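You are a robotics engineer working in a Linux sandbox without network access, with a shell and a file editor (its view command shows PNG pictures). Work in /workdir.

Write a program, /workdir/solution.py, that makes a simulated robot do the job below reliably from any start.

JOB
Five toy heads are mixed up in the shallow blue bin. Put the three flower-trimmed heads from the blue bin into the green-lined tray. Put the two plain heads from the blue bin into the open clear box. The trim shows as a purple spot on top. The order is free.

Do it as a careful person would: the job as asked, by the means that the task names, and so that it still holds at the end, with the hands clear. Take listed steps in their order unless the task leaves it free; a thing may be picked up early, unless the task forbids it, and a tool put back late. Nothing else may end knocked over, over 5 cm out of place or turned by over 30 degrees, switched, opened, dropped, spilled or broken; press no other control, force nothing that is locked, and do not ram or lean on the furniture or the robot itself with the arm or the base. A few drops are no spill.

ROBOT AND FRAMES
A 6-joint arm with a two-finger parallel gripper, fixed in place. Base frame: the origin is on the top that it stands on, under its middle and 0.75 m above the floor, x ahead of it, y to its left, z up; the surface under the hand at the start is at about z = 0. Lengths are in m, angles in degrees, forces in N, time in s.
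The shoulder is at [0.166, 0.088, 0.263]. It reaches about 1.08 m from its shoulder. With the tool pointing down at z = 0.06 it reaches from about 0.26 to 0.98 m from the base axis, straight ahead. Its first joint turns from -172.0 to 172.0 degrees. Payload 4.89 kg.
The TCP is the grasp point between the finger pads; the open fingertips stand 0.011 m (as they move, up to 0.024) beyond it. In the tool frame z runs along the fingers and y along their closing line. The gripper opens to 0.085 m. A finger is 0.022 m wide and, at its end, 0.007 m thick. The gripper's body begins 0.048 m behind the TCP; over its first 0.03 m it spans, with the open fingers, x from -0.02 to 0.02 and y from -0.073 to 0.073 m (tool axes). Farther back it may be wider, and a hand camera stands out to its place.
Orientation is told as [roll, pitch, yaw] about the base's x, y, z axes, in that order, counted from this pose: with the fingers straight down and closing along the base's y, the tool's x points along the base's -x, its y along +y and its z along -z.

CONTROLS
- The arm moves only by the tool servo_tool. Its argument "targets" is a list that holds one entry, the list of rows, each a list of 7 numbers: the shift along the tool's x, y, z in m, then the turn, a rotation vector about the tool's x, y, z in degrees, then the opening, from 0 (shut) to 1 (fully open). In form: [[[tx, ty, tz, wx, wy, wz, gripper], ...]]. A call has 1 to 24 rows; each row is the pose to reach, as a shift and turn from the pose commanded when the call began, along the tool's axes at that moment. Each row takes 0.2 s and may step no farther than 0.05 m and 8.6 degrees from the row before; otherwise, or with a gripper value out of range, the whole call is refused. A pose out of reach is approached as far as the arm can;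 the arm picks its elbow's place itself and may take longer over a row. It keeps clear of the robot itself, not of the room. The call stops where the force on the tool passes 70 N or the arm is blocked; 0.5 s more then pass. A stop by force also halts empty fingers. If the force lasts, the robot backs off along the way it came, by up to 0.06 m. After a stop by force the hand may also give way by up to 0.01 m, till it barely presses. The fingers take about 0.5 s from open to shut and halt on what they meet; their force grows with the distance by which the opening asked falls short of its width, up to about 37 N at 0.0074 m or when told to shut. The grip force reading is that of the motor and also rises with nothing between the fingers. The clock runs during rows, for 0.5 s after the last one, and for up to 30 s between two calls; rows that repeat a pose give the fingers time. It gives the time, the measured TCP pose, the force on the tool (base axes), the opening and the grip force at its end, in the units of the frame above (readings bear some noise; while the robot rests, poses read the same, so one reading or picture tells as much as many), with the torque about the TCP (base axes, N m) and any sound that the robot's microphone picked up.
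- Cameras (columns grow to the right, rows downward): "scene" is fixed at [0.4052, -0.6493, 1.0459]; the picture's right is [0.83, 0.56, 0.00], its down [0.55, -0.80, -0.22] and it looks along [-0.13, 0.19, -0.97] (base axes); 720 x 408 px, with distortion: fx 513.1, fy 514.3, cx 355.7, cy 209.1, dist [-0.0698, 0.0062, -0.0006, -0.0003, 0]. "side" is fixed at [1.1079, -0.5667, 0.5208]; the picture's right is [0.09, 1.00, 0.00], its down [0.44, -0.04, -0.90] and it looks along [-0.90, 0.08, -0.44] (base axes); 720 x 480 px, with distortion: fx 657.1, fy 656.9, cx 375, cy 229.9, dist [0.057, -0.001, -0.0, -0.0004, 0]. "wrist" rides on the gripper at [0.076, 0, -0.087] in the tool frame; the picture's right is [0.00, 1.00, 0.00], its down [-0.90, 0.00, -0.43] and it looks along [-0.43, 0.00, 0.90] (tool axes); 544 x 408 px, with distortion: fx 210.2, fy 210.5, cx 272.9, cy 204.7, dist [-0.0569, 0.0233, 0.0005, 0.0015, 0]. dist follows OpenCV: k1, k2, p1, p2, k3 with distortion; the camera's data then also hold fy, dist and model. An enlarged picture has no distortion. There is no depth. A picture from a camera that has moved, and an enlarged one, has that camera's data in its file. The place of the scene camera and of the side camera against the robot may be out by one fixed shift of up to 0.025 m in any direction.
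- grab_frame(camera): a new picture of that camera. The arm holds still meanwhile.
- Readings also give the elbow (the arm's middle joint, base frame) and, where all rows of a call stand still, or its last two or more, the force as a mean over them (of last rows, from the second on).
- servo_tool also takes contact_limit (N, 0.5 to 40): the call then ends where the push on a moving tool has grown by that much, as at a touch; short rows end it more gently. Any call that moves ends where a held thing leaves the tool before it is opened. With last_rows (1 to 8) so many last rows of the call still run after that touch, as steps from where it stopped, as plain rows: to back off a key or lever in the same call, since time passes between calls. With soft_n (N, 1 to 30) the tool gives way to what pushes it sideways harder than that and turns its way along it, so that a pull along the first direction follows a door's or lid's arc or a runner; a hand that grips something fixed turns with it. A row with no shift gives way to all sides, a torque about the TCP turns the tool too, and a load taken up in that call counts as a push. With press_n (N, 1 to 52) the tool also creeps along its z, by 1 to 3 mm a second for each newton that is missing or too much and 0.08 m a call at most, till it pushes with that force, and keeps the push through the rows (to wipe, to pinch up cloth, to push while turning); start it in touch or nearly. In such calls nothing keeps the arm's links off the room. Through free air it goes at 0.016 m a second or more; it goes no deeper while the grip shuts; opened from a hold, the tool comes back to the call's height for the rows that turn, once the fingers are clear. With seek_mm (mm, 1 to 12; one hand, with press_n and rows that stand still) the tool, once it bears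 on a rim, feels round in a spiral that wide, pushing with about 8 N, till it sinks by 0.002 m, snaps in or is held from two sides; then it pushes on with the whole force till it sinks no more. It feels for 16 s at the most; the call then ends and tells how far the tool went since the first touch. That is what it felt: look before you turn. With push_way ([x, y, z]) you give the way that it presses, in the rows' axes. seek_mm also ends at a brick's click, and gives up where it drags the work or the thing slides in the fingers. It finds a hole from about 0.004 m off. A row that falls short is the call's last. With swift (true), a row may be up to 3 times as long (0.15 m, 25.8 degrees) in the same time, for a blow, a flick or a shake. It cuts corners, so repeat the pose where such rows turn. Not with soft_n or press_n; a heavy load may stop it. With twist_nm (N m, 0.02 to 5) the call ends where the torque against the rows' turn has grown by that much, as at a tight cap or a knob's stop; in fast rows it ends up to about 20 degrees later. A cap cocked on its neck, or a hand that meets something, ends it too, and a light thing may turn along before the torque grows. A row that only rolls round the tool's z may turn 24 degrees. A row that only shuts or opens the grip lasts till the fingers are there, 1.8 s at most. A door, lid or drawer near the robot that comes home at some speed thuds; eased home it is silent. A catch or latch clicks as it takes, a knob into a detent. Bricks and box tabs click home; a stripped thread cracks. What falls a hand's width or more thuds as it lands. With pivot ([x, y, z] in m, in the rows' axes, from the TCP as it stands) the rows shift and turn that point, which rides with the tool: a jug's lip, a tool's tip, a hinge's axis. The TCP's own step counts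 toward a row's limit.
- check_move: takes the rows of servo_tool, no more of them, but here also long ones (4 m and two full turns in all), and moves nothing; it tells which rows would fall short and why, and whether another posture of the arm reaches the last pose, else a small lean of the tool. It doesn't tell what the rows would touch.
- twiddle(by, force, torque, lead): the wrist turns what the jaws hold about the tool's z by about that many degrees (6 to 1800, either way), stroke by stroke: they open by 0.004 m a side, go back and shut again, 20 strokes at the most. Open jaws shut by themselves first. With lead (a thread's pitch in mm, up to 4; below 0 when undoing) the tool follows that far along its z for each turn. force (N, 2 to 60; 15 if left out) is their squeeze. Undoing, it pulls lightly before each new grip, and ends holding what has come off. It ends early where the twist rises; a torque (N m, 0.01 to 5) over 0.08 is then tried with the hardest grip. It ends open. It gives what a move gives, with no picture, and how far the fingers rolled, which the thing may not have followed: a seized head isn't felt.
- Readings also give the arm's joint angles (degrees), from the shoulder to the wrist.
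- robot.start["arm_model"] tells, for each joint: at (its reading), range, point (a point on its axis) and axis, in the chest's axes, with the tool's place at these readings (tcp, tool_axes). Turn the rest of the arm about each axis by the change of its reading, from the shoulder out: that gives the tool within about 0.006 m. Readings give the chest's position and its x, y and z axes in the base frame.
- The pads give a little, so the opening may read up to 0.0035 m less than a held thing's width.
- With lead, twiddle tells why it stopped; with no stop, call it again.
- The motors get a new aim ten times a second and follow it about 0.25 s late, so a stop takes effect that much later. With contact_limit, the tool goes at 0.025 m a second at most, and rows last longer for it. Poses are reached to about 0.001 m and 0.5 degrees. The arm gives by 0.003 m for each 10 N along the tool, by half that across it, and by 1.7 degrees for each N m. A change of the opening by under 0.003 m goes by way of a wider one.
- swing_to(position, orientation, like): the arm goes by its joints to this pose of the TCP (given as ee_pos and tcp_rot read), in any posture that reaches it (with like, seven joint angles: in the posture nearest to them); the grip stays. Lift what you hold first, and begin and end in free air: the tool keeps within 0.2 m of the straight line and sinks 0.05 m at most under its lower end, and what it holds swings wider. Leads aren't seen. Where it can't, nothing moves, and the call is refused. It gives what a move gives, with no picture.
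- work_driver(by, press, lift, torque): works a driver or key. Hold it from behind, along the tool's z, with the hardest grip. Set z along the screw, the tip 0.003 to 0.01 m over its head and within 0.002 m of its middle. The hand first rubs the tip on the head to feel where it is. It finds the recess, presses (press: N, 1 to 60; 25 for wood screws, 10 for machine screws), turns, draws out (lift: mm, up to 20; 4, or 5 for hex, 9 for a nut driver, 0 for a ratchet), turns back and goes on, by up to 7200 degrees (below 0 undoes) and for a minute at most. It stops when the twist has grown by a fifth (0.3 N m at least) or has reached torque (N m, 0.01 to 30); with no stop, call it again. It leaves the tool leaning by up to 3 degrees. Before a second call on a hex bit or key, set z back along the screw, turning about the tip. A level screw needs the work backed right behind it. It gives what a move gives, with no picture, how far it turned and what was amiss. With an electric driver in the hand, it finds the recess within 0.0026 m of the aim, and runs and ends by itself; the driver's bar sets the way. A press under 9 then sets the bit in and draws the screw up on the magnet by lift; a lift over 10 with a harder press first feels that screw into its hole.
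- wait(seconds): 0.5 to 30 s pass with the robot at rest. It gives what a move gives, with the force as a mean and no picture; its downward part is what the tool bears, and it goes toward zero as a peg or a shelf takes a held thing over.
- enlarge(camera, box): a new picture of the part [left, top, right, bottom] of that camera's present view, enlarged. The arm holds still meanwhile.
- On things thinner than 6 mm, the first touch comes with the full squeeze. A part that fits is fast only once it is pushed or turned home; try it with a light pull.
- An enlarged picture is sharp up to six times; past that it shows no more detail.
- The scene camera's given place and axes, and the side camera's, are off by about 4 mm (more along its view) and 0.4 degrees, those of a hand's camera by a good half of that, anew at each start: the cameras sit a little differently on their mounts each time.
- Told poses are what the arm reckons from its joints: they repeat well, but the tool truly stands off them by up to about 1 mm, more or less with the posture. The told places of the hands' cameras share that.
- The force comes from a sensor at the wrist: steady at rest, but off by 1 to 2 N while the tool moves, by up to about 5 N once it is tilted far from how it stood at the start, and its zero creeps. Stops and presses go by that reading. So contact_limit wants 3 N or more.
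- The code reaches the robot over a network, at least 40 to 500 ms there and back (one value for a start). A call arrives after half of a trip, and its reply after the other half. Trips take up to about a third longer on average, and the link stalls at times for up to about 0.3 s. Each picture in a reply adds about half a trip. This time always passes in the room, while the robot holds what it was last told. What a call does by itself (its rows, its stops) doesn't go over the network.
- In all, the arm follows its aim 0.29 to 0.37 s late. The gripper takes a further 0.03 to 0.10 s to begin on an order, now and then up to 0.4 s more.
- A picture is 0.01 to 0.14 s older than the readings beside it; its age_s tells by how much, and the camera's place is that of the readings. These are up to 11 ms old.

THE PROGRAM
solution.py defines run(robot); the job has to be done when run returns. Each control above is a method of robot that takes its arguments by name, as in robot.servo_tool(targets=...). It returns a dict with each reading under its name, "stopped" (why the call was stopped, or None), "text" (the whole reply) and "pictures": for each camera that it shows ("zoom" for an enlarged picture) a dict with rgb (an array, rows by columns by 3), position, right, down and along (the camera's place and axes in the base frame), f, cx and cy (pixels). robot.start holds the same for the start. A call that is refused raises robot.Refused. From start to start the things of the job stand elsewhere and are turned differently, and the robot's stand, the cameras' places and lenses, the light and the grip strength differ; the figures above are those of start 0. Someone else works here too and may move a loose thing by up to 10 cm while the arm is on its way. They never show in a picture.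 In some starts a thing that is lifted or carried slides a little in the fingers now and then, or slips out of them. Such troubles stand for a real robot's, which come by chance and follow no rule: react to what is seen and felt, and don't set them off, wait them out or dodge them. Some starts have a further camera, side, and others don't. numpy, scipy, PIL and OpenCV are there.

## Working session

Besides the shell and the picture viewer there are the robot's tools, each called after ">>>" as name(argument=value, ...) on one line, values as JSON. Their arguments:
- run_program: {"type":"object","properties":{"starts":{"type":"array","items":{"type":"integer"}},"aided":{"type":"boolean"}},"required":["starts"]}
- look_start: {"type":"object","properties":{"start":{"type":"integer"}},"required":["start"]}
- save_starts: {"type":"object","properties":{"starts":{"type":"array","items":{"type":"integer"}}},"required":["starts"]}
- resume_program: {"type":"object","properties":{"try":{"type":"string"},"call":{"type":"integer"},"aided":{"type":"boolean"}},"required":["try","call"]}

Start 0 reads:
time_s: 0.0
ee_pos: [0.4821, -0.2979, 0.3703]
tcp_rot: [0.0, 0.0, 0.0]
contact_force: [0.0, 0.0, 0.0]
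ft_torque: [0.0, 0.0, 0.0]
finger_gap: 0.0853
gripper_force: 0.1
joint angles: [-50.3, 1.9, 0.0, 99.1, 101.1, 90.0, -50.3]
elbow: [0.0749, -0.007, 0.6879]
chest position: [-0.0001, 0.0001, 0.2629]
chest axes: [[1.0, 0.0, 0.0], [0.0, 1.0, 0.0], [0.0, 0.0, 1.0]]
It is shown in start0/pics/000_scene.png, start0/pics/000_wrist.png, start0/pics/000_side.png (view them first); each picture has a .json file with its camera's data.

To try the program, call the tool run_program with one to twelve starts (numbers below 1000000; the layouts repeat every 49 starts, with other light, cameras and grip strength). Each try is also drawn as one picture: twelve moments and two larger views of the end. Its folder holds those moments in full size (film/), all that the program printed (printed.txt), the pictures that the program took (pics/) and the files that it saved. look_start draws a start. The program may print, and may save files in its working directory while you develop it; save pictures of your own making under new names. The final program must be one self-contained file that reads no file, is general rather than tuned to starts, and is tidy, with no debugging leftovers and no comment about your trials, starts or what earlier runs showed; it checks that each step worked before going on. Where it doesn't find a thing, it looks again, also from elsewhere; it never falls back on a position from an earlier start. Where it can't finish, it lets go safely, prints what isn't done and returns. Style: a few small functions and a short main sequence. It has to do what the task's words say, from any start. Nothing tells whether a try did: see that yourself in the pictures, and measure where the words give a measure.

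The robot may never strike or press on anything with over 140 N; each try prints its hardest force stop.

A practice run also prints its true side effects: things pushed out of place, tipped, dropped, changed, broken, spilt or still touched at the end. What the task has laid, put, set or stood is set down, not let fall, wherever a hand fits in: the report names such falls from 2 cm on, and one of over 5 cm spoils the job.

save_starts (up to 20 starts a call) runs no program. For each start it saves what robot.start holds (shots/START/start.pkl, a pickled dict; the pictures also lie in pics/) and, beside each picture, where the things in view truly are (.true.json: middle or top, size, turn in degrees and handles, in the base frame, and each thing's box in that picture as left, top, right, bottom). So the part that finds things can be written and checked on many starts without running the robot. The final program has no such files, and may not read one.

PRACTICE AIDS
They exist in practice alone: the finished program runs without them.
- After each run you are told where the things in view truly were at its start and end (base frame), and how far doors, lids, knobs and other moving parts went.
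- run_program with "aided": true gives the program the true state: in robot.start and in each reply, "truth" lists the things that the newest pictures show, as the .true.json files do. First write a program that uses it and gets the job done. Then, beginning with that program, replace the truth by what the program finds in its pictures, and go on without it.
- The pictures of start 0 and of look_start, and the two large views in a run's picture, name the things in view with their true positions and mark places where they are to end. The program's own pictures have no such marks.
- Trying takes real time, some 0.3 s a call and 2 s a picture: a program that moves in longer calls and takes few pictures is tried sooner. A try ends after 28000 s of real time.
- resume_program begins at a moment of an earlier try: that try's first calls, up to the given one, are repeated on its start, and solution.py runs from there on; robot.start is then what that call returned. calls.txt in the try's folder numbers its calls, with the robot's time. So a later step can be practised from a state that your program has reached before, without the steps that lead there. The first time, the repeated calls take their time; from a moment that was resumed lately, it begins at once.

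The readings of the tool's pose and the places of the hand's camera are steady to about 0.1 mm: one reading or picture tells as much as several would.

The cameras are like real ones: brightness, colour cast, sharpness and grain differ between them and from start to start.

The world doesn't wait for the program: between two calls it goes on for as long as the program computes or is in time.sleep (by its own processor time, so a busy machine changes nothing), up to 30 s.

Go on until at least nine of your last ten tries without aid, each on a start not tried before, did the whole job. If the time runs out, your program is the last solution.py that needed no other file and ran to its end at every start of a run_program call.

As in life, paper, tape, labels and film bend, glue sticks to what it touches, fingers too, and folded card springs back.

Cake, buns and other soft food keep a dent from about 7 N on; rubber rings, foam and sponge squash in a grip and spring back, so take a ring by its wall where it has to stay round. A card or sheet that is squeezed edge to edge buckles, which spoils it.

```bash
cd /workdir; ls -laR . | head -50; cat start0/pics/*.json
```

```text
.:
total 16
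drwxr-xr-x  4 agent agent 4096 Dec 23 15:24 .
drwxr-xr-x 22 root  root  4096 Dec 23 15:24 ..
drwxr-xr-x  2 agent agent 4096 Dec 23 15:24 pics
drwxr-xr-x  3 agent agent 4096 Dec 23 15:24 start0

./pics:
total 8
drwxr-xr-x 2 agent agent 4096 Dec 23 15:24 .
drwxr-xr-x 4 agent agent 4096 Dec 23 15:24 ..

./start0:
total 12
drwxr-xr-x 3 agent agent 4096 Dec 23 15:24 .
drwxr-xr-x 4 agent agent 4096 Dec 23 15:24 ..
drwxr-xr-x 2 agent agent 4096 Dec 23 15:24 pics

./start0/pics:
total 1512
drwxr-xr-x 2 agent agent   4096 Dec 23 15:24 .
drwxr-xr-x 3 agent agent   4096 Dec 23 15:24 ..
-rw-r--r-- 1 agent agent    278 Jan  1  1970 000_scene.json
-rw-r--r-- 1 agent agent 547059 Jan  1  1970 000_scene.png
-rw-r--r-- 1 agent agent    271 Jan  1  1970 000_side.json
-rw-r--r-- 1 agent agent 577416 Jan  1  1970 000_side.png
-rw-r--r-- 1 agent agent    274 Jan  1  1970 000_wrist.json
-rw-r--r-- 1 agent agent 399728 Jan  1  1970 000_wrist.png
{"position": [0.4052, -0.6493, 1.0459], "right": [0.8259, 0.5639, 0.0], "down": [0.5495, -0.8048, -0.2245], "along": [-0.1266, 0.1854, -0.9745], "f": 513.1, "cx": 355.7, "cy": 209.1, "fy": 514.3, "dist": [-0.0698, 0.0062, -0.0006, -0.0003, 0], "model": "radial", "age_s": 0.016}{"position": [1.1079, -0.5667, 0.5208], "right": [0.0858, 0.9963, 0.0], "down": [0.4378, -0.0377, -0.8983], "along": [-0.895, 0.077, -0.4394], "f": 657.1, "cx": 375.0, "cy": 229.9, "fy": 656.9, "dist": [0.057, -0.001, -0.0, -0.0004, 0], "model": "radial", "age_s": 0.017}{"position": [0.4069, -0.2978, 0.4572], "right": [0.0014, 1.0, -0.0005], "down": [0.9036, -0.001, 0.4284], "along": [0.4284, -0.001, -0.9036], "f": 210.2, "cx": 272.9, "cy": 204.7, "fy": 210.5, "dist": [-0.0569, 0.0233, 0.0005, 0.0015, 0], "model": "radial", "age_s": 0.016}
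```

View /workdir/start0/pics/000_scene.png

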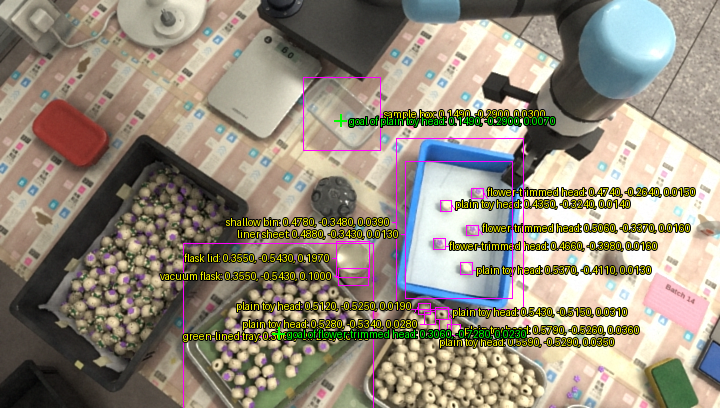

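View /workdir/start0/pics/000_wrist.png

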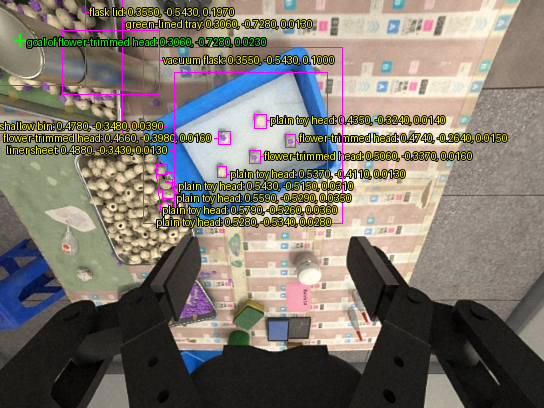

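View /workdir/start0/pics/000_side.png

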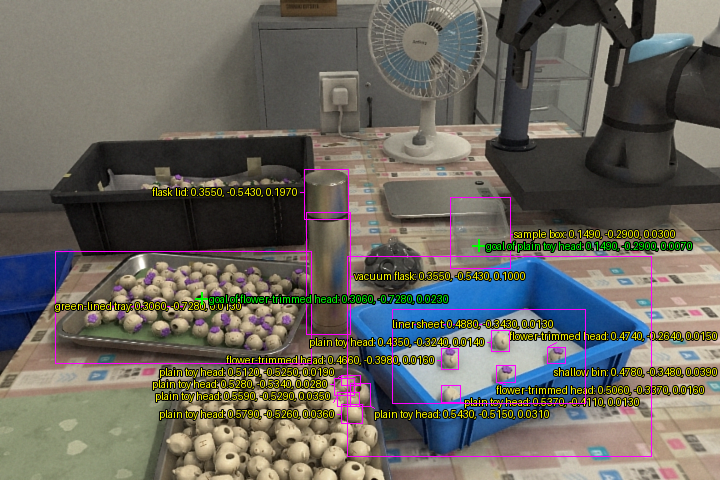

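>>> save_starts(starts=[0,1,2,3,4,5,6,7,8,9,10,11,12,13,14,15,16,17,18,19])

```text
shots/0: start.pkl, pics/000_scene.true.json, pics/000_wrist.true.json, pics/000_side.true.json
shots/1: start.pkl, pics/000_scene.true.json, pics/000_wrist.true.json, pics/000_side.true.json
shots/2: start.pkl, pics/000_scene.true.json, pics/000_wrist.true.json, pics/000_side.true.json
shots/3: start.pkl, pics/000_scene.true.json, pics/000_wrist.true.json, pics/000_side.true.json
shots/4: start.pkl, pics/000_scene.true.json, pics/000_wrist.true.json, pics/000_side.true.json
shots/5: start.pkl, pics/000_scene.true.json, pics/000_wrist.true.json, pics/000_side.true.json
shots/6: start.pkl, pics/000_scene.true.json, pics/000_wrist.true.json, pics/000_side.true.json
shots/7: start.pkl, pics/000_scene.true.json, pics/000_wrist.true.json, pics/000_side.true.json
shots/8: start.pkl, pics/000_scene.true.json, pics/000_wrist.true.json, pics/000_side.true.json
shots/9: start.pkl, pics/000_scene.true.json, pics/000_wrist.true.json, pics/000_side.true.json
shots/10: start.pkl, pics/000_scene.true.json, pics/000_wrist.true.json, pics/000_side.true.json
shots/11: start.pkl, pics/000_scene.true.json, pics/000_wrist.true.json, pics/000_side.true.json
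shots/12: start.pkl, pics/000_scene.true.json, pics/000_wrist.true.json, pics/000_side.true.json
shots/13: start.pkl, pics/000_scene.true.json, pics/000_wrist.true.json, pics/000_side.true.json
shots/14: start.pkl, pics/000_scene.true.json, pics/000_wrist.true.json, pics/000_side.true.json
shots/15: start.pkl, pics/000_scene.true.json, pics/000_wrist.true.json, pics/000_side.true.json
shots/16: start.pkl, pics/000_scene.true.json, pics/000_wrist.true.json, pics/000_side.true.json
shots/17: start.pkl, pics/000_scene.true.json, pics/000_wrist.true.json, pics/000_side.true.json
shots/18: start.pkl, pics/000_scene.true.json, pics/000_wrist.true.json, pics/000_side.true.json
shots/19: start.pkl, pics/000_scene.true.json, pics/000_wrist.true.json, pics/000_side.true.json
```

```bash
cd /workdir; ls -R shots | head -40; nproc; python3 -c "import cv2, scipy, numpy, sys; print(cv2.__version__, scipy.__version__, numpy.__version__, sys.version)"; pip list 2>/dev/null
```

```text
shots:
0
1
10
11
12
13
14
15
16
17
18
19
2
3
4
5
6
7
8
9

shots/0:
pics
start.pkl

shots/0/pics:
000_scene.json
000_scene.png
000_scene.true.json
000_side.json
000_side.png
000_side.true.json
000_wrist.json
000_wrist.png
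000_wrist.true.json

shots/1:
pics
start.pkl
2
4.12.0 1.16.1 2.3.5 3.13.15 (main, Aug  5 2026, 12:25:43) [GCC 15.3.0]
```

>>> save_starts(starts=[20,21,22,23,24,25,26,27,28,29,30,31,32,33,34,35,36,37,38,39])

```text
shots/20: start.pkl, pics/000_scene.true.json, pics/000_wrist.true.json, pics/000_side.true.json
shots/21: start.pkl, pics/000_scene.true.json, pics/000_wrist.true.json, pics/000_side.true.json
shots/22: start.pkl, pics/000_scene.true.json, pics/000_wrist.true.json, pics/000_side.true.json
shots/23: start.pkl, pics/000_scene.true.json, pics/000_wrist.true.json, pics/000_side.true.json
shots/24: start.pkl, pics/000_scene.true.json, pics/000_wrist.true.json, pics/000_side.true.json
shots/25: start.pkl, pics/000_scene.true.json, pics/000_wrist.true.json, pics/000_side.true.json
shots/26: start.pkl, pics/000_scene.true.json, pics/000_wrist.true.json, pics/000_side.true.json
shots/27: start.pkl, pics/000_scene.true.json, pics/000_wrist.true.json, pics/000_side.true.json
shots/28: start.pkl, pics/000_scene.true.json, pics/000_wrist.true.json, pics/000_side.true.json
shots/29: start.pkl, pics/000_scene.true.json, pics/000_wrist.true.json, pics/000_side.true.json
shots/30: start.pkl, pics/000_scene.true.json, pics/000_wrist.true.json, pics/000_side.true.json
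shots/31: start.pkl, pics/000_scene.true.json, pics/000_wrist.true.json, pics/000_side.true.json
shots/32: start.pkl, pics/000_scene.true.json, pics/000_wrist.true.json, pics/000_side.true.json
shots/33: start.pkl, pics/000_scene.true.json, pics/000_wrist.true.json, pics/000_side.true.json
shots/34: start.pkl, pics/000_scene.true.json, pics/000_wrist.true.json, pics/000_side.true.json
shots/35: start.pkl, pics/000_scene.true.json, pics/000_wrist.true.json, pics/000_side.true.json
shots/36: start.pkl, pics/000_scene.true.json, pics/000_wrist.true.json, pics/000_side.true.json
shots/37: start.pkl, pics/000_scene.true.json, pics/000_wrist.true.json, pics/000_side.true.json
shots/38: start.pkl, pics/000_scene.true.json, pics/000_wrist.true.json, pics/000_side.true.json
shots/39: start.pkl, pics/000_scene.true.json, pics/000_wrist.true.json, pics/000_side.true.json
```

```bash
cd /workdir; cat shots/0/pics/000_scene.true.json; echo; python3 -c "
import pickle
d=pickle.load(open('shots/0/start.pkl','rb'))
for k,v in d.items():
    if k=='pictures':
        for c,p in v.items(): print(c,{a:(b.shape if a=='rgb' else b) for a,b in p.items()})
    else: print(k,v)
"
```

```text
{"time_s": 0.0, "things": [{"name": "flower-trimmed head", "centre": [0.466, -0.398, 0.016], "size": [0.026, 0.021, 0.022], "yaw": -1.0, "tilt": 1, "foot_top_z": [0.004, 0.027], "box": [433, 238, 445, 249]}, {"name": "green-lined tray", "centre": [0.306, -0.728, 0.013], "size": [0.238, 0.318, 0.026], "yaw": -14.0, "tilt": 0, "foot_top_z": [0.0, 0.026], "box": [183, 243, 373, 427]}, {"name": "flower-trimmed head", "centre": [0.474, -0.264, 0.015], "size": [0.026, 0.021, 0.022], "yaw": -1.0, "tilt": 3, "foot_top_z": [0.004, 0.027], "box": [471, 188, 483, 198]}, {"name": "flower-trimmed head", "centre": [0.506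, -0.337, 0.016], "size": [0.026, 0.021, 0.022], "yaw": 0.0, "tilt": 3, "foot_top_z": [0.004, 0.028], "box": [466, 225, 478, 235]}, {"name": "plain toy head", "centre": [0.537, -0.411, 0.013], "size": [0.026, 0.021, 0.018], "yaw": 0.0, "tilt": 3, "foot_top_z": [0.004, 0.023], "box": [460, 262, 472, 274]}, {"name": "sample box", "centre": [0.149, -0.29, 0.03], "size": [0.162, 0.09, 0.061], "yaw": 171.0, "tilt": 0, "foot_top_z": [0.0, 0.061], "box": [303, 77, 380, 150]}, {"name": "plain toy head", "centre": [0.435, -0.324, 0.014], "size": [0.026, 0.021, 0.018], "yaw": 0.0, "tilt": 0, "foot_top_z": [0.004, 0.023], "box": [440, 200, 451, 211]}, {"name": "flask lid", "centre": [0.355, -0.543, 0.197], "size": [0.055, 0.055, 0.045], "yaw": 0.0, "tilt": 0, "foot_top_z": [0.175, 0.22], "box": [336, 241, 369, 277]}, {"name": "shallow bin", "centre": [0.478, -0.348, 0.039], "size": [0.212, 0.305, 0.078], "yaw": 24.0, "tilt": 0, "foot_top_z": [0.0, 0.078], "box": [396, 138, 523, 309]}, {"name": "liner sheet", "centre": [0.488, -0.343, 0.013], "corners": [[0.509, -0.192, 0.052], [0.346, -0.263, 0.005], [0.45, -0.503, 0.005], [0.614, -0.431, 0.054]], "top_z": 0.055, "own_corners": [[0.45, -0.503, 0.005], [0.614, -0.431, 0.054], [0.509, -0.192, 0.052], [0.346, -0.263, 0.005]], "lies_open": 0.93, "box": [405, 161, 512, 298]}, {"name": "vacuum flask", "centre": [0.355, -0.543, 0.1], "size": [0.054, 0.054, 0.2], "yaw": 0.0, "tilt": 0, "foot_top_z": [0.0, 0.2], "box": [338, 268, 368, 285]}, {"name": "plain toy head", "centre": [0.543, -0.515, 0.031], "size": [0.026, 0.021, 0.018], "yaw": 180.0, "tilt": 162, "foot_top_z": [0.017, 0.044], "box": [435, 307, 448, 319]}, {"name": "plain toy head", "centre": [0.559, -0.529, 0.035], "size": [0.026, 0.021, 0.018], "yaw": -105.0, "tilt": 29, "foot_top_z":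 [0.02, 0.05], "box": [439, 319, 451, 330]}, {"name": "plain toy head", "centre": [0.579, -0.526, 0.036], "size": [0.026, 0.021, 0.018], "yaw": -114.0, "tilt": 39, "foot_top_z": [0.019, 0.054], "box": [447, 324, 460, 335]}, {"name": "plain toy head", "centre": [0.528, -0.534, 0.028], "size": [0.026, 0.021, 0.018], "yaw": 123.0, "tilt": 136, "foot_top_z": [0.009, 0.046], "box": [424, 311, 435, 324]}, {"name": "plain toy head", "centre": [0.512, -0.525, 0.019], "size": [0.026, 0.021, 0.018], "yaw": 33.0, "tilt": 62, "foot_top_z": [0.001, 0.037], "box": [418, 303, 430, 314]}]}
stopped None
text time_s: 0.0
ee_pos: [0.4821, -0.2979, 0.3703]
tcp_rot: [0.0, 0.0, 0.0]
contact_force: [0.0, 0.0, 0.0]
ft_torque: [0.0, 0.0, 0.0]
finger_gap: 0.0853
gripper_force: 0.1
joint angles: [-50.3, 1.9, 0.0, 99.1, 101.1, 90.0, -50.3]
elbow: [0.0749, -0.007, 0.6879]
chest position: [-0.0001, 0.0001, 0.2629]
chest axes: [[1.0, 0.0, 0.0], [0.0, 1.0, 0.0], [0.0, 0.0, 1.0]]
time_s 0.0
ee_pos [0.4821, -0.2979, 0.3703]
tcp_rot [0.0, 0.0, 0.0]
contact_force [0.0, 0.0, 0.0]
ft_torque [0.0, 0.0, 0.0]
finger_gap 0.0853
gripper_force 0.1
joint angles [-50.3, 1.9, 0.0, 99.1, 101.1, 90.0, -50.3]
elbow [0.0749, -0.007, 0.6879]
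chest position [-0.0001, 0.0001, 0.2629]
chest axes [[1.0, 0.0, 0.0], [0.0, 1.0, 0.0], [0.0, 0.0, 1.0]]
scene {'position': array([ 0.4052, -0.6493,  1.0459]), 'right': array([0.8259, 0.5639, 0.    ]), 'down': array([ 0.5495, -0.8048, -0.2245]), 'along': array([-0.1266,  0.1854, -0.9745]), 'f': 513.1, 'cx': 355.7, 'cy': 209.1, 'fy': 514.3, 'dist': array([-0.0698,  0.0062, -0.0006, -0.0003,  0.    ]), 'model': 'radial', 'age_s': 0.016, 'rgb': (408, 720, 3)}
wrist {'position': array([ 0.4069, -0.2978,  0.4572]), 'right': array([ 1.4e-03,  1.0e+00, -5.0e-04]), 'down': array([ 0.9036, -0.001 ,  0.4284]), 'along': array([ 0.4284, -0.001 , -0.9036]), 'f': 210.2, 'cx': 272.9, 'cy': 204.7, 'fy': 210.5, 'dist': array([-0.0569,  0.0233,  0.0005,  0.0015,  0.    ]), 'model': 'radial', 'age_s': 0.016, 'rgb': (408, 544, 3)}
side {'position': array([ 1.1079, -0.5667,  0.5208]), 'right': array([0.0858, 0.9963, 0.    ]), 'down': array([ 0.4378, -0.0377, -0.8983]), 'along': array([-0.895 ,  0.077 , -0.4394]), 'f': 657.1, 'cx': 375.0, 'cy': 229.9, 'fy': 656.9, 'dist': array([ 0.057 , -0.001 , -0.    , -0.0004,  0.    ]), 'model': 'radial', 'age_s': 0.017, 'rgb': (480, 720, 3)}
arm_model {'at': [-50.25, 1.94, 0.0, 99.15, 101.07, 90.01, -50.27], 'range': [[-170.0, 170.0], [-95.0, 112.0], [0.0, 0.0], [2.0, 164.0], [-66.0, 273.0], [-170.0, 170.0], [-175.0, 175.0]], 'point': [[0.06, 0.0, 0.0], [0.1661, 0.0882, 0.0], [0.1661, 0.0882, 0.0], [0.0746, -0.0066, 0.4248], [0.3205, -0.3024, 0.3494], [0.4182, -0.2212, 0.3494], [0.4821, -0.298, 0.2494]], 'axis': [[0.0, 0.0, 1.0], [0.7689, 0.6394, 0.0], [0.0, 0.0, 0.0], [0.7689, 0.6394, 0.0], [-0.7689, -0.6394, 0.0], [-0.6394, 0.7689, 0.0003], [-0.0003, 0.0002, -1.0]], 'slides': [False, False, False, False, False, False, False], 'tcp': [0.4821, -0.298, 0.1073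], 'tool_axes': [[-1.0, -0.0002, 0.0003], [-0.0002, 1.0, 0.0002], [-0.0003, 0.0002, -1.0]]}
```

>>> save_starts(starts=[40,41,42,43,44,45,46,47,48])

```text
shots/40: start.pkl, pics/000_scene.true.json, pics/000_wrist.true.json, pics/000_side.true.json
shots/41: start.pkl, pics/000_scene.true.json, pics/000_wrist.true.json, pics/000_side.true.json
shots/42: start.pkl, pics/000_scene.true.json, pics/000_wrist.true.json, pics/000_side.true.json
shots/43: start.pkl, pics/000_scene.true.json, pics/000_wrist.true.json, pics/000_side.true.json
shots/44: start.pkl, pics/000_scene.true.json, pics/000_wrist.true.json, pics/000_side.true.json
shots/45: start.pkl, pics/000_scene.true.json, pics/000_wrist.true.json, pics/000_side.true.json
shots/46: start.pkl, pics/000_scene.true.json, pics/000_wrist.true.json, pics/000_side.true.json
shots/47: start.pkl, pics/000_scene.true.json, pics/000_wrist.true.json, pics/000_side.true.json
shots/48: start.pkl, pics/000_scene.true.json, pics/000_wrist.true.json, pics/000_side.true.json
```

```bash
cd /workdir; mkdir -p dev; cat > dev/common.py <<'E'
import pickle, json, glob, numpy as np, cv2, os
def load(s):
    return pickle.load(open(f'/workdir/shots/{s}/start.pkl','rb'))
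def truth(s):
    T=[]
    for f in sorted(glob.glob(f'/workdir/shots/{s}/pics/*.true.json')):
        for t in json.load(open(f))['things']:
            if not any(u['name']==t['name'] and u['centre']==t['centre'] for u in T): T.append(t)
    return T
def sheet(ims,cols,path,scale=1):
    h=max(i.shape[0] for i in ims); w=max(i.shape[1] for i in ims)
    rows=(len(ims)+cols-1)//cols
    S=np.zeros((rows*h,cols*w,3),np.uint8)
    for k,i in enumerate(ims):
        S[k//cols*h:k//cols*h+i.shape[0],k%cols*w:k%cols*w+i.shape[1]]=i
    if scale!=1: S=cv2.resize(S,None,fx=scale,fy=scale,interpolation=cv2.INTER_AREA)
    cv2.imwrite(path,S[...,::-1])
E
cd dev; python3 -c "
from common import *
for s in range(40):
    d=load(s);T=truth(s)
    print(s,list(k for k in d if k in('scene','side','wrist','pictures')),d['ee_pos'],d['tcp_rot'],d['scene']['position'])
    for n in ['shallow bin','green-lined tray','sample box','vacuum flask']:
        for t in T:
            if t['name']==n: print('   ',n,t['centre'],t['size'],t['yaw'])
"
```

```text
Traceback (most recent call last):
  File "<string>", line 5, in <module>
    print(s,list(k for k in d if k in('scene','side','wrist','pictures')),d['ee_pos'],d['tcp_rot'],d['scene']['position'])
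                                                                                                   ~^^^^^^^^^
KeyError: 'scene'
```

```bash
cd /workdir/dev; python3 -c "
from common import *
for s in range(49):
    d=load(s);T=truth(s);P=d['pictures']
    print(s,list(P),d['ee_pos'],d['tcp_rot'],P['scene']['position'])
    o='   '
    for n in ['shallow bin','green-lined tray','sample box','vacuum flask']:
        for t in T:
            if t['name']==n: o+=f\" {n.split()[-1]} {t['centre']} {t['yaw']}\"
    print(o)
print(set((t['name'],tuple(t.get('size',()))) for s in range(49) for t in truth(s)))
for k in range(0,48,12):
    sheet([load(s)['pictures']['scene']['rgb'] for s in range(k,k+12)],3,f'scene{k}.png',0.9)
    sheet([load(s)['pictures']['wrist']['rgb'] for s in range(k,k+12)],4,f'wrist{k}.png',0.9)
"
```

```text
0 ['scene', 'wrist', 'side'] [0.4821, -0.2979, 0.3703] [0.0, 0.0, 0.0] [ 0.4052 -0.6493  1.0459]
    bin [0.478, -0.348, 0.039] 24.0 tray [0.306, -0.728, 0.013] -14.0 box [0.149, -0.29, 0.03] 171.0 flask [0.355, -0.543, 0.1] 0.0
1 ['scene', 'wrist', 'side'] [0.4643, -0.1476, 0.3792] [0.0, 0.0, 0.0] [ 0.7697 -0.4059  1.0296]
    tray [0.586, -0.413, 0.013] -59.0 box [0.821, 0.008, 0.03] -21.0
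2 ['scene', 'wrist', 'side'] [0.299, -0.408, 0.2964] [0.0, 0.0, 0.0] [ 0.6429 -0.2792  1.07  ]
    tray [0.586, -0.413, 0.013] -59.0 box [0.823, 0.07, 0.03] 55.0
3 ['scene', 'wrist', 'side'] [0.3544, -0.3214, 0.329] [0.0, 0.0, 0.1] [ 1.0724 -0.3279  0.9987]
    tray [0.586, -0.413, 0.013] -59.0 box [0.899, 0.027, 0.03] -54.0
4 ['scene', 'wrist', 'side'] [0.2412, -0.5542, 0.2945] [-0.1, 0.1, 0.0] [ 0.5033 -0.5988  1.0472]
    tray [0.356, -0.728, 0.013] -14.0 box [0.239, -0.291, 0.03] 138.0 flask [0.405, -0.543, 0.1] 0.0
5 ['scene', 'wrist', 'side'] [0.5423, -0.1591, 0.3696] [0.0, 0.0, 0.0] [ 0.5238 -0.3618  1.038 ]
    tray [0.586, -0.413, 0.013] -59.0 box [0.856, 0.019, 0.03] -119.0
6 ['scene', 'wrist', 'side'] [0.3275, -0.417, 0.3054] [0.0, 0.0, 0.0] [ 0.5995 -0.2815  0.9901]
    bin [0.528, -0.348, 0.039] 24.0 tray [0.356, -0.728, 0.013] -14.0 box [0.241, -0.296, 0.03] -129.0 flask [0.405, -0.543, 0.1] 0.0
7 ['scene', 'wrist', 'side'] [0.509, -0.2139, 0.3705] [-0.1, 0.0, 0.0] [ 0.6787 -0.5939  1.0061]
    bin [0.528, -0.348, 0.039] 24.0 tray [0.356, -0.728, 0.013] -14.0 box [0.228, -0.272, 0.03] -29.0 flask [0.405, -0.543, 0.1] 0.0
8 ['scene', 'wrist', 'side'] [0.1425, -0.5644, 0.3098] [0.0, 0.0, 0.0] [ 0.4946 -0.6387  1.0367]
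    tray [0.356, -0.728, 0.013] -14.0 box [0.197, -0.301, 0.03] 47.0
9 ['scene', 'wrist', 'side'] [0.4929, -0.1262, 0.3567] [-0.1, -0.1, 0.1] [ 0.4382 -0.6517  1.0519]
    bin [0.528, -0.348, 0.039] 24.0 tray [0.356, -0.728, 0.013] -14.0 box [0.163, -0.405, 0.03] 95.0
10 ['scene', 'wrist', 'side'] [0.5432, -0.1665, 0.3491] [0.0, 0.0, 0.1] [ 0.9196 -0.0572  1.0364]
    tray [0.586, -0.413, 0.013] -59.0 box [0.894, 0.025, 0.03] 40.0
11 ['scene', 'wrist', 'side'] [0.4775, -0.2588, 0.2967] [0.0, -0.1, 0.0] [ 0.459  -0.6677  1.0637]
    bin [0.528, -0.348, 0.039] 24.0 tray [0.356, -0.728, 0.013] -14.0 box [0.256, -0.231, 0.03] -63.0 flask [0.405, -0.543, 0.1] 0.0
12 ['scene', 'wrist', 'side'] [0.3518, -0.2776, 0.2921] [0.0, 0.0, 0.0] [ 0.7999 -0.0938  1.0497]
    tray [0.586, -0.413, 0.013] -59.0 box [0.885, 0.014, 0.03] -180.0
13 ['scene', 'wrist', 'side'] [0.3454, -0.2837, 0.3536] [0.0, 0.0, 0.1] [ 0.6638 -0.0154  0.9944]
    tray [0.586, -0.413, 0.013] -59.0 box [0.786, 0.016, 0.03] 59.0
14 ['scene', 'wrist', 'side'] [0.4101, -0.1868, 0.2854] [-0.1, 0.1, 0.0] [ 0.9232 -0.2462  1.0488]
    tray [0.586, -0.413, 0.013] -59.0 box [0.922, 0.056, 0.03] -42.0
15 ['scene', 'wrist', 'side'] [0.4945, 0.1086, 0.2914] [0.0, 0.0, 0.0] [ 0.8353 -0.432   1.0104]
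    tray [0.586, -0.413, 0.013] -59.0 box [0.913, 0.066, 0.03] 124.0
16 ['scene', 'wrist', 'side'] [0.4673, -0.0809, 0.2791] [0.0, 0.0, 0.1] [0.752  0.0754 1.0002]
    tray [0.586, -0.413, 0.013] -59.0 box [0.89, 0.019, 0.03] 48.0
17 ['scene', 'wrist', 'side'] [0.2081, -0.499, 0.3577] [0.0, 0.0, 0.0] [ 0.5073 -0.7238  1.0272]
    tray [0.306, -0.728, 0.013] -14.0 box [0.187, -0.291, 0.03] 77.0 flask [0.355, -0.543, 0.1] 0.0
18 ['scene', 'wrist', 'side'] [0.4966, 0.0767, 0.3132] [0.0, 0.0, 0.0] [ 0.8573 -0.0866  1.0126]
    tray [0.586, -0.413, 0.013] -59.0 box [0.836, 0.055, 0.03] 165.0
19 ['scene', 'wrist', 'side'] [0.4779, -0.3463, 0.2983] [0.0, 0.0, 0.0] [ 0.9169 -0.5329  0.9753]
    tray [0.585, -0.413, 0.013] -59.0 box [0.778, 0.057, 0.03] 46.0
20 ['scene', 'wrist', 'side'] [0.579, 0.1392, 0.2785] [0.0, 0.0, 0.0] [ 0.7624 -0.2983  1.058 ]
    tray [0.586, -0.413, 0.013] -59.0 box [0.858, 0.084, 0.03] -159.0
21 ['scene', 'wrist', 'side'] [0.328, -0.4675, 0.3143] [0.0, 0.0, 0.0] [ 0.4632 -0.3406  1.0397]
    tray [0.306, -0.678, 0.013] -14.0 box [0.191, -0.274, 0.03] -6.0 flask [0.355, -0.493, 0.1] 0.0
22 ['scene', 'wrist', 'side'] [0.29, -0.3229, 0.2803] [-0.1, 0.0, 0.0] [ 0.4937 -0.2663  1.3801]
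    bin [0.528, -0.298, 0.039] 24.0 tray [0.356, -0.678, 0.013] -14.0 box [0.257, -0.246, 0.03] -8.0 flask [0.405, -0.493, 0.1] 0.0
23 ['scene', 'wrist', 'side'] [0.5478, -0.1362, 0.3633] [0.0, 0.0, 0.0] [ 1.0986 -0.2672  1.0196]
    tray [0.586, -0.413, 0.013] -59.0 box [0.897, 0.045, 0.03] 84.0
24 ['scene', 'wrist', 'side'] [0.2787, -0.5064, 0.3445] [0.0, 0.0, 0.0] [ 0.351  -0.5786  1.0546]
    tray [0.306, -0.728, 0.013] -14.0 box [0.111, -0.39, 0.03] 95.0 flask [0.355, -0.543, 0.1] 0.0
25 ['scene', 'wrist', 'side'] [0.3373, -0.3451, 0.3134] [-0.1, 0.0, 0.1] [ 0.6526 -0.155   1.053 ]
    tray [0.586, -0.413, 0.013] -59.0 box [0.832, 0.041, 0.03] 70.0
26 ['scene', 'wrist', 'side'] [0.3805, -0.3497, 0.3332] [-0.1, 0.0, 0.1] [ 0.5962 -0.4929  1.0167]
    bin [0.528, -0.348, 0.039] 24.0 tray [0.356, -0.728, 0.013] -14.0 box [0.173, -0.407, 0.03] -81.0 flask [0.405, -0.543, 0.1] 0.0
27 ['scene', 'wrist', 'side'] [0.513, -0.2201, 0.2976] [0.0, 0.0, 0.0] [ 0.5989 -0.5175  1.0295]
    bin [0.528, -0.348, 0.039] 24.0 tray [0.356, -0.728, 0.013] -14.0 box [0.232, -0.274, 0.03] -157.0 flask [0.405, -0.543, 0.1] 0.0
28 ['scene', 'wrist', 'side'] [0.6307, -0.0693, 0.3031] [0.0, 0.0, 0.0] [ 0.6822 -0.1205  1.0737]
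    tray [0.585, -0.413, 0.013] -59.0 box [0.899, 0.036, 0.03] -107.0
29 ['scene', 'wrist', 'side'] [0.4961, -0.3751, 0.3716] [0.0, 0.0, 0.0] [ 0.6122 -0.006   1.0223]
    tray [0.585, -0.413, 0.013] -59.0 box [0.832, 0.067, 0.03] -125.0
30 ['scene', 'wrist', 'side'] [0.2431, -0.5161, 0.3597] [0.0, 0.0, 0.0] [ 0.4578 -0.2169  1.0041]
    tray [0.306, -0.728, 0.013] -14.0 box [0.214, -0.315, 0.03] 9.0 flask [0.355, -0.543, 0.1] 0.0
31 ['scene', 'wrist', 'side'] [0.3797, -0.4522, 0.2978] [0.0, -0.1, 0.0] [ 0.367  -0.3468  1.3993]
    tray [0.356, -0.728, 0.013] -14.0 box [0.277, -0.297, 0.03] -91.0 flask [0.405, -0.543, 0.1] 0.0
32 ['scene', 'wrist', 'side'] [0.5491, 0.1973, 0.3738] [0.0, 0.0, 0.0] [ 0.593  -0.1171  1.0585]
    tray [0.586, -0.413, 0.013] -59.0 box [0.827, 0.029, 0.03] -155.0
33 ['scene', 'wrist', 'side'] [0.6391, 0.0347, 0.352] [0.1, 0.0, 0.1] [ 0.8873 -0.1375  1.0325]
    tray [0.586, -0.413, 0.013] -59.0 box [0.827, 0.046, 0.03] 64.0
34 ['scene', 'wrist', 'side'] [0.0362, -0.4502, 0.3762] [0.0, 0.0, 0.0] [ 0.3942 -0.5259  1.0414]
    tray [0.356, -0.728, 0.013] -14.0 box [0.271, -0.288, 0.03] -96.0
35 ['scene', 'wrist', 'side'] [0.2866, -0.5769, 0.3226] [0.0, 0.0, 0.1] [ 0.6471 -0.367   1.006 ]
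    tray [0.356, -0.728, 0.013] -14.0 box [0.275, -0.305, 0.03] -78.0 flask [0.405, -0.543, 0.1] 0.0
36 ['scene', 'wrist', 'side'] [0.4477, -0.2964, 0.376] [0.0, 0.0, 0.0] [ 0.4565 -0.6173  1.0525]
    bin [0.478, -0.348, 0.039] 24.0 tray [0.306, -0.728, 0.013] -14.0 box [0.177, -0.316, 0.03] -6.0 flask [0.355, -0.543, 0.1] 0.0
37 ['scene', 'wrist', 'side'] [0.4294, 0.1606, 0.3113] [0.0, 0.1, 0.1] [ 0.9564 -0.2936  0.9944]
    tray [0.585, -0.413, 0.013] -59.0 box [0.897, 0.047, 0.03] -83.0
38 ['scene', 'wrist', 'side'] [0.3378, -0.4135, 0.3018] [-0.1, 0.0, 0.0] [ 0.4939 -0.2554  1.0297]
    bin [0.528, -0.348, 0.039] 24.0 tray [0.356, -0.728, 0.013] -14.0 box [0.289, -0.219, 0.03] -102.0 flask [0.405, -0.543, 0.1] 0.0
39 ['scene', 'wrist', 'side'] [0.2912, -0.5023, 0.3703] [0.0, 0.0, 0.1] [ 0.9876 -0.3645  1.0681]
    tray [0.586, -0.413, 0.013] -59.0 box [0.856, 0.054, 0.03] -167.0
40 ['scene', 'wrist', 'side'] [0.5965, -0.0093, 0.3733] [0.0, -0.1, 0.0] [ 0.6047 -0.4223  1.1018]
    bin [0.528, -0.298, 0.039] 24.0 tray [0.356, -0.678, 0.013] -14.0 box [0.246, -0.248, 0.03] -136.0
41 ['scene', 'wrist', 'side'] [0.5493, 0.2189, 0.2921] [0.0, -0.1, 0.0] [ 0.771  -0.0253  1.0355]
    tray [0.585, -0.413, 0.013] -59.0 box [0.899, 0.066, 0.03] 150.0
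42 ['scene', 'wrist', 'side'] [0.3918, -0.4047, 0.2887] [-0.1, 0.0, 0.1] [ 0.7777 -0.3     1.3029]
    bin [0.528, -0.348, 0.039] 24.0 tray [0.356, -0.728, 0.013] -14.0 box [0.199, -0.293, 0.03] -66.0 flask [0.405, -0.543, 0.1] 0.0
43 ['scene', 'wrist', 'side'] [0.5577, -0.1526, 0.3141] [0.0, 0.0, 0.0] [ 1.0233 -0.4719  1.0135]
    tray [0.586, -0.413, 0.013] -59.0 box [0.897, 0.033, 0.03] -12.0
44 ['scene', 'wrist', 'side'] [0.4681, -0.2443, 0.3312] [-0.1, 0.0, 0.1] [ 0.4584 -0.5681  1.0561]
    bin [0.528, -0.348, 0.039] 24.0 tray [0.356, -0.728, 0.013] -14.0 box [0.205, -0.282, 0.03] 62.0 flask [0.405, -0.543, 0.1] 0.0
45 ['scene', 'wrist', 'side'] [0.3333, 0.2886, 0.3262] [-0.1, 0.2, -0.1] [0.7508 0.4677 1.0714]
    tray [0.706, 0.122, 0.013] -14.0 box [0.544, 0.7, 0.03] 58.0
46 ['scene', 'wrist', 'side'] [0.0376, -0.5383, 0.2733] [0.0, 0.0, -0.1] [ 0.5884 -0.5204  1.0022]
    tray [0.356, -0.728, 0.013] -14.0 box [0.181, -0.432, 0.03] -99.0
47 ['scene', 'wrist', 'side'] [0.6435, -0.0196, 0.3725] [0.0, 0.0, 0.1] [ 0.904  -0.2324  1.0042]
    tray [0.586, -0.413, 0.013] -59.0 box [0.815, -0.036, 0.03] 106.0
48 ['scene', 'wrist', 'side'] [0.4702, 0.0738, 0.3792] [0.0, 0.0, 0.0] [ 0.8859 -0.2328  1.0356]
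    tray [0.586, -0.413, 0.013] -59.0 box [0.863, 0.059, 0.03] 17.0
{('sample box', (0.162, 0.09, 0.061)), ('flower-trimmed head', (0.026, 0.021, 0.022)), ('desk fan plug', (0.036, 0.04, 0.043)), ('desk fan speed dial', ()), ('dial', ()), ('plain toy head', (0.026, 0.021, 0.018)), ('bear cub figure', (0.026, 0.021, 0.036)), ('tyre bag', ()), ('desk fan vanes', ()), ('vacuum flask', (0.054, 0.054, 0.2)), ('green-lined tray', (0.238, 0.318, 0.026)), ('bench scale', (0.17, 0.22, 0.018)), ('desk fan', (0.268, 0.22, 0.399)), ('shallow bin', (0.212, 0.305, 0.078)), ('flask lid', (0.055, 0.055, 0.045)), ('crate', (0.264, 0.412, 0.12)), ('plastic flower', (0.013, 0.012, 0.004)), ('bench scale tare button', ()), ('liner sheet', ())}
```

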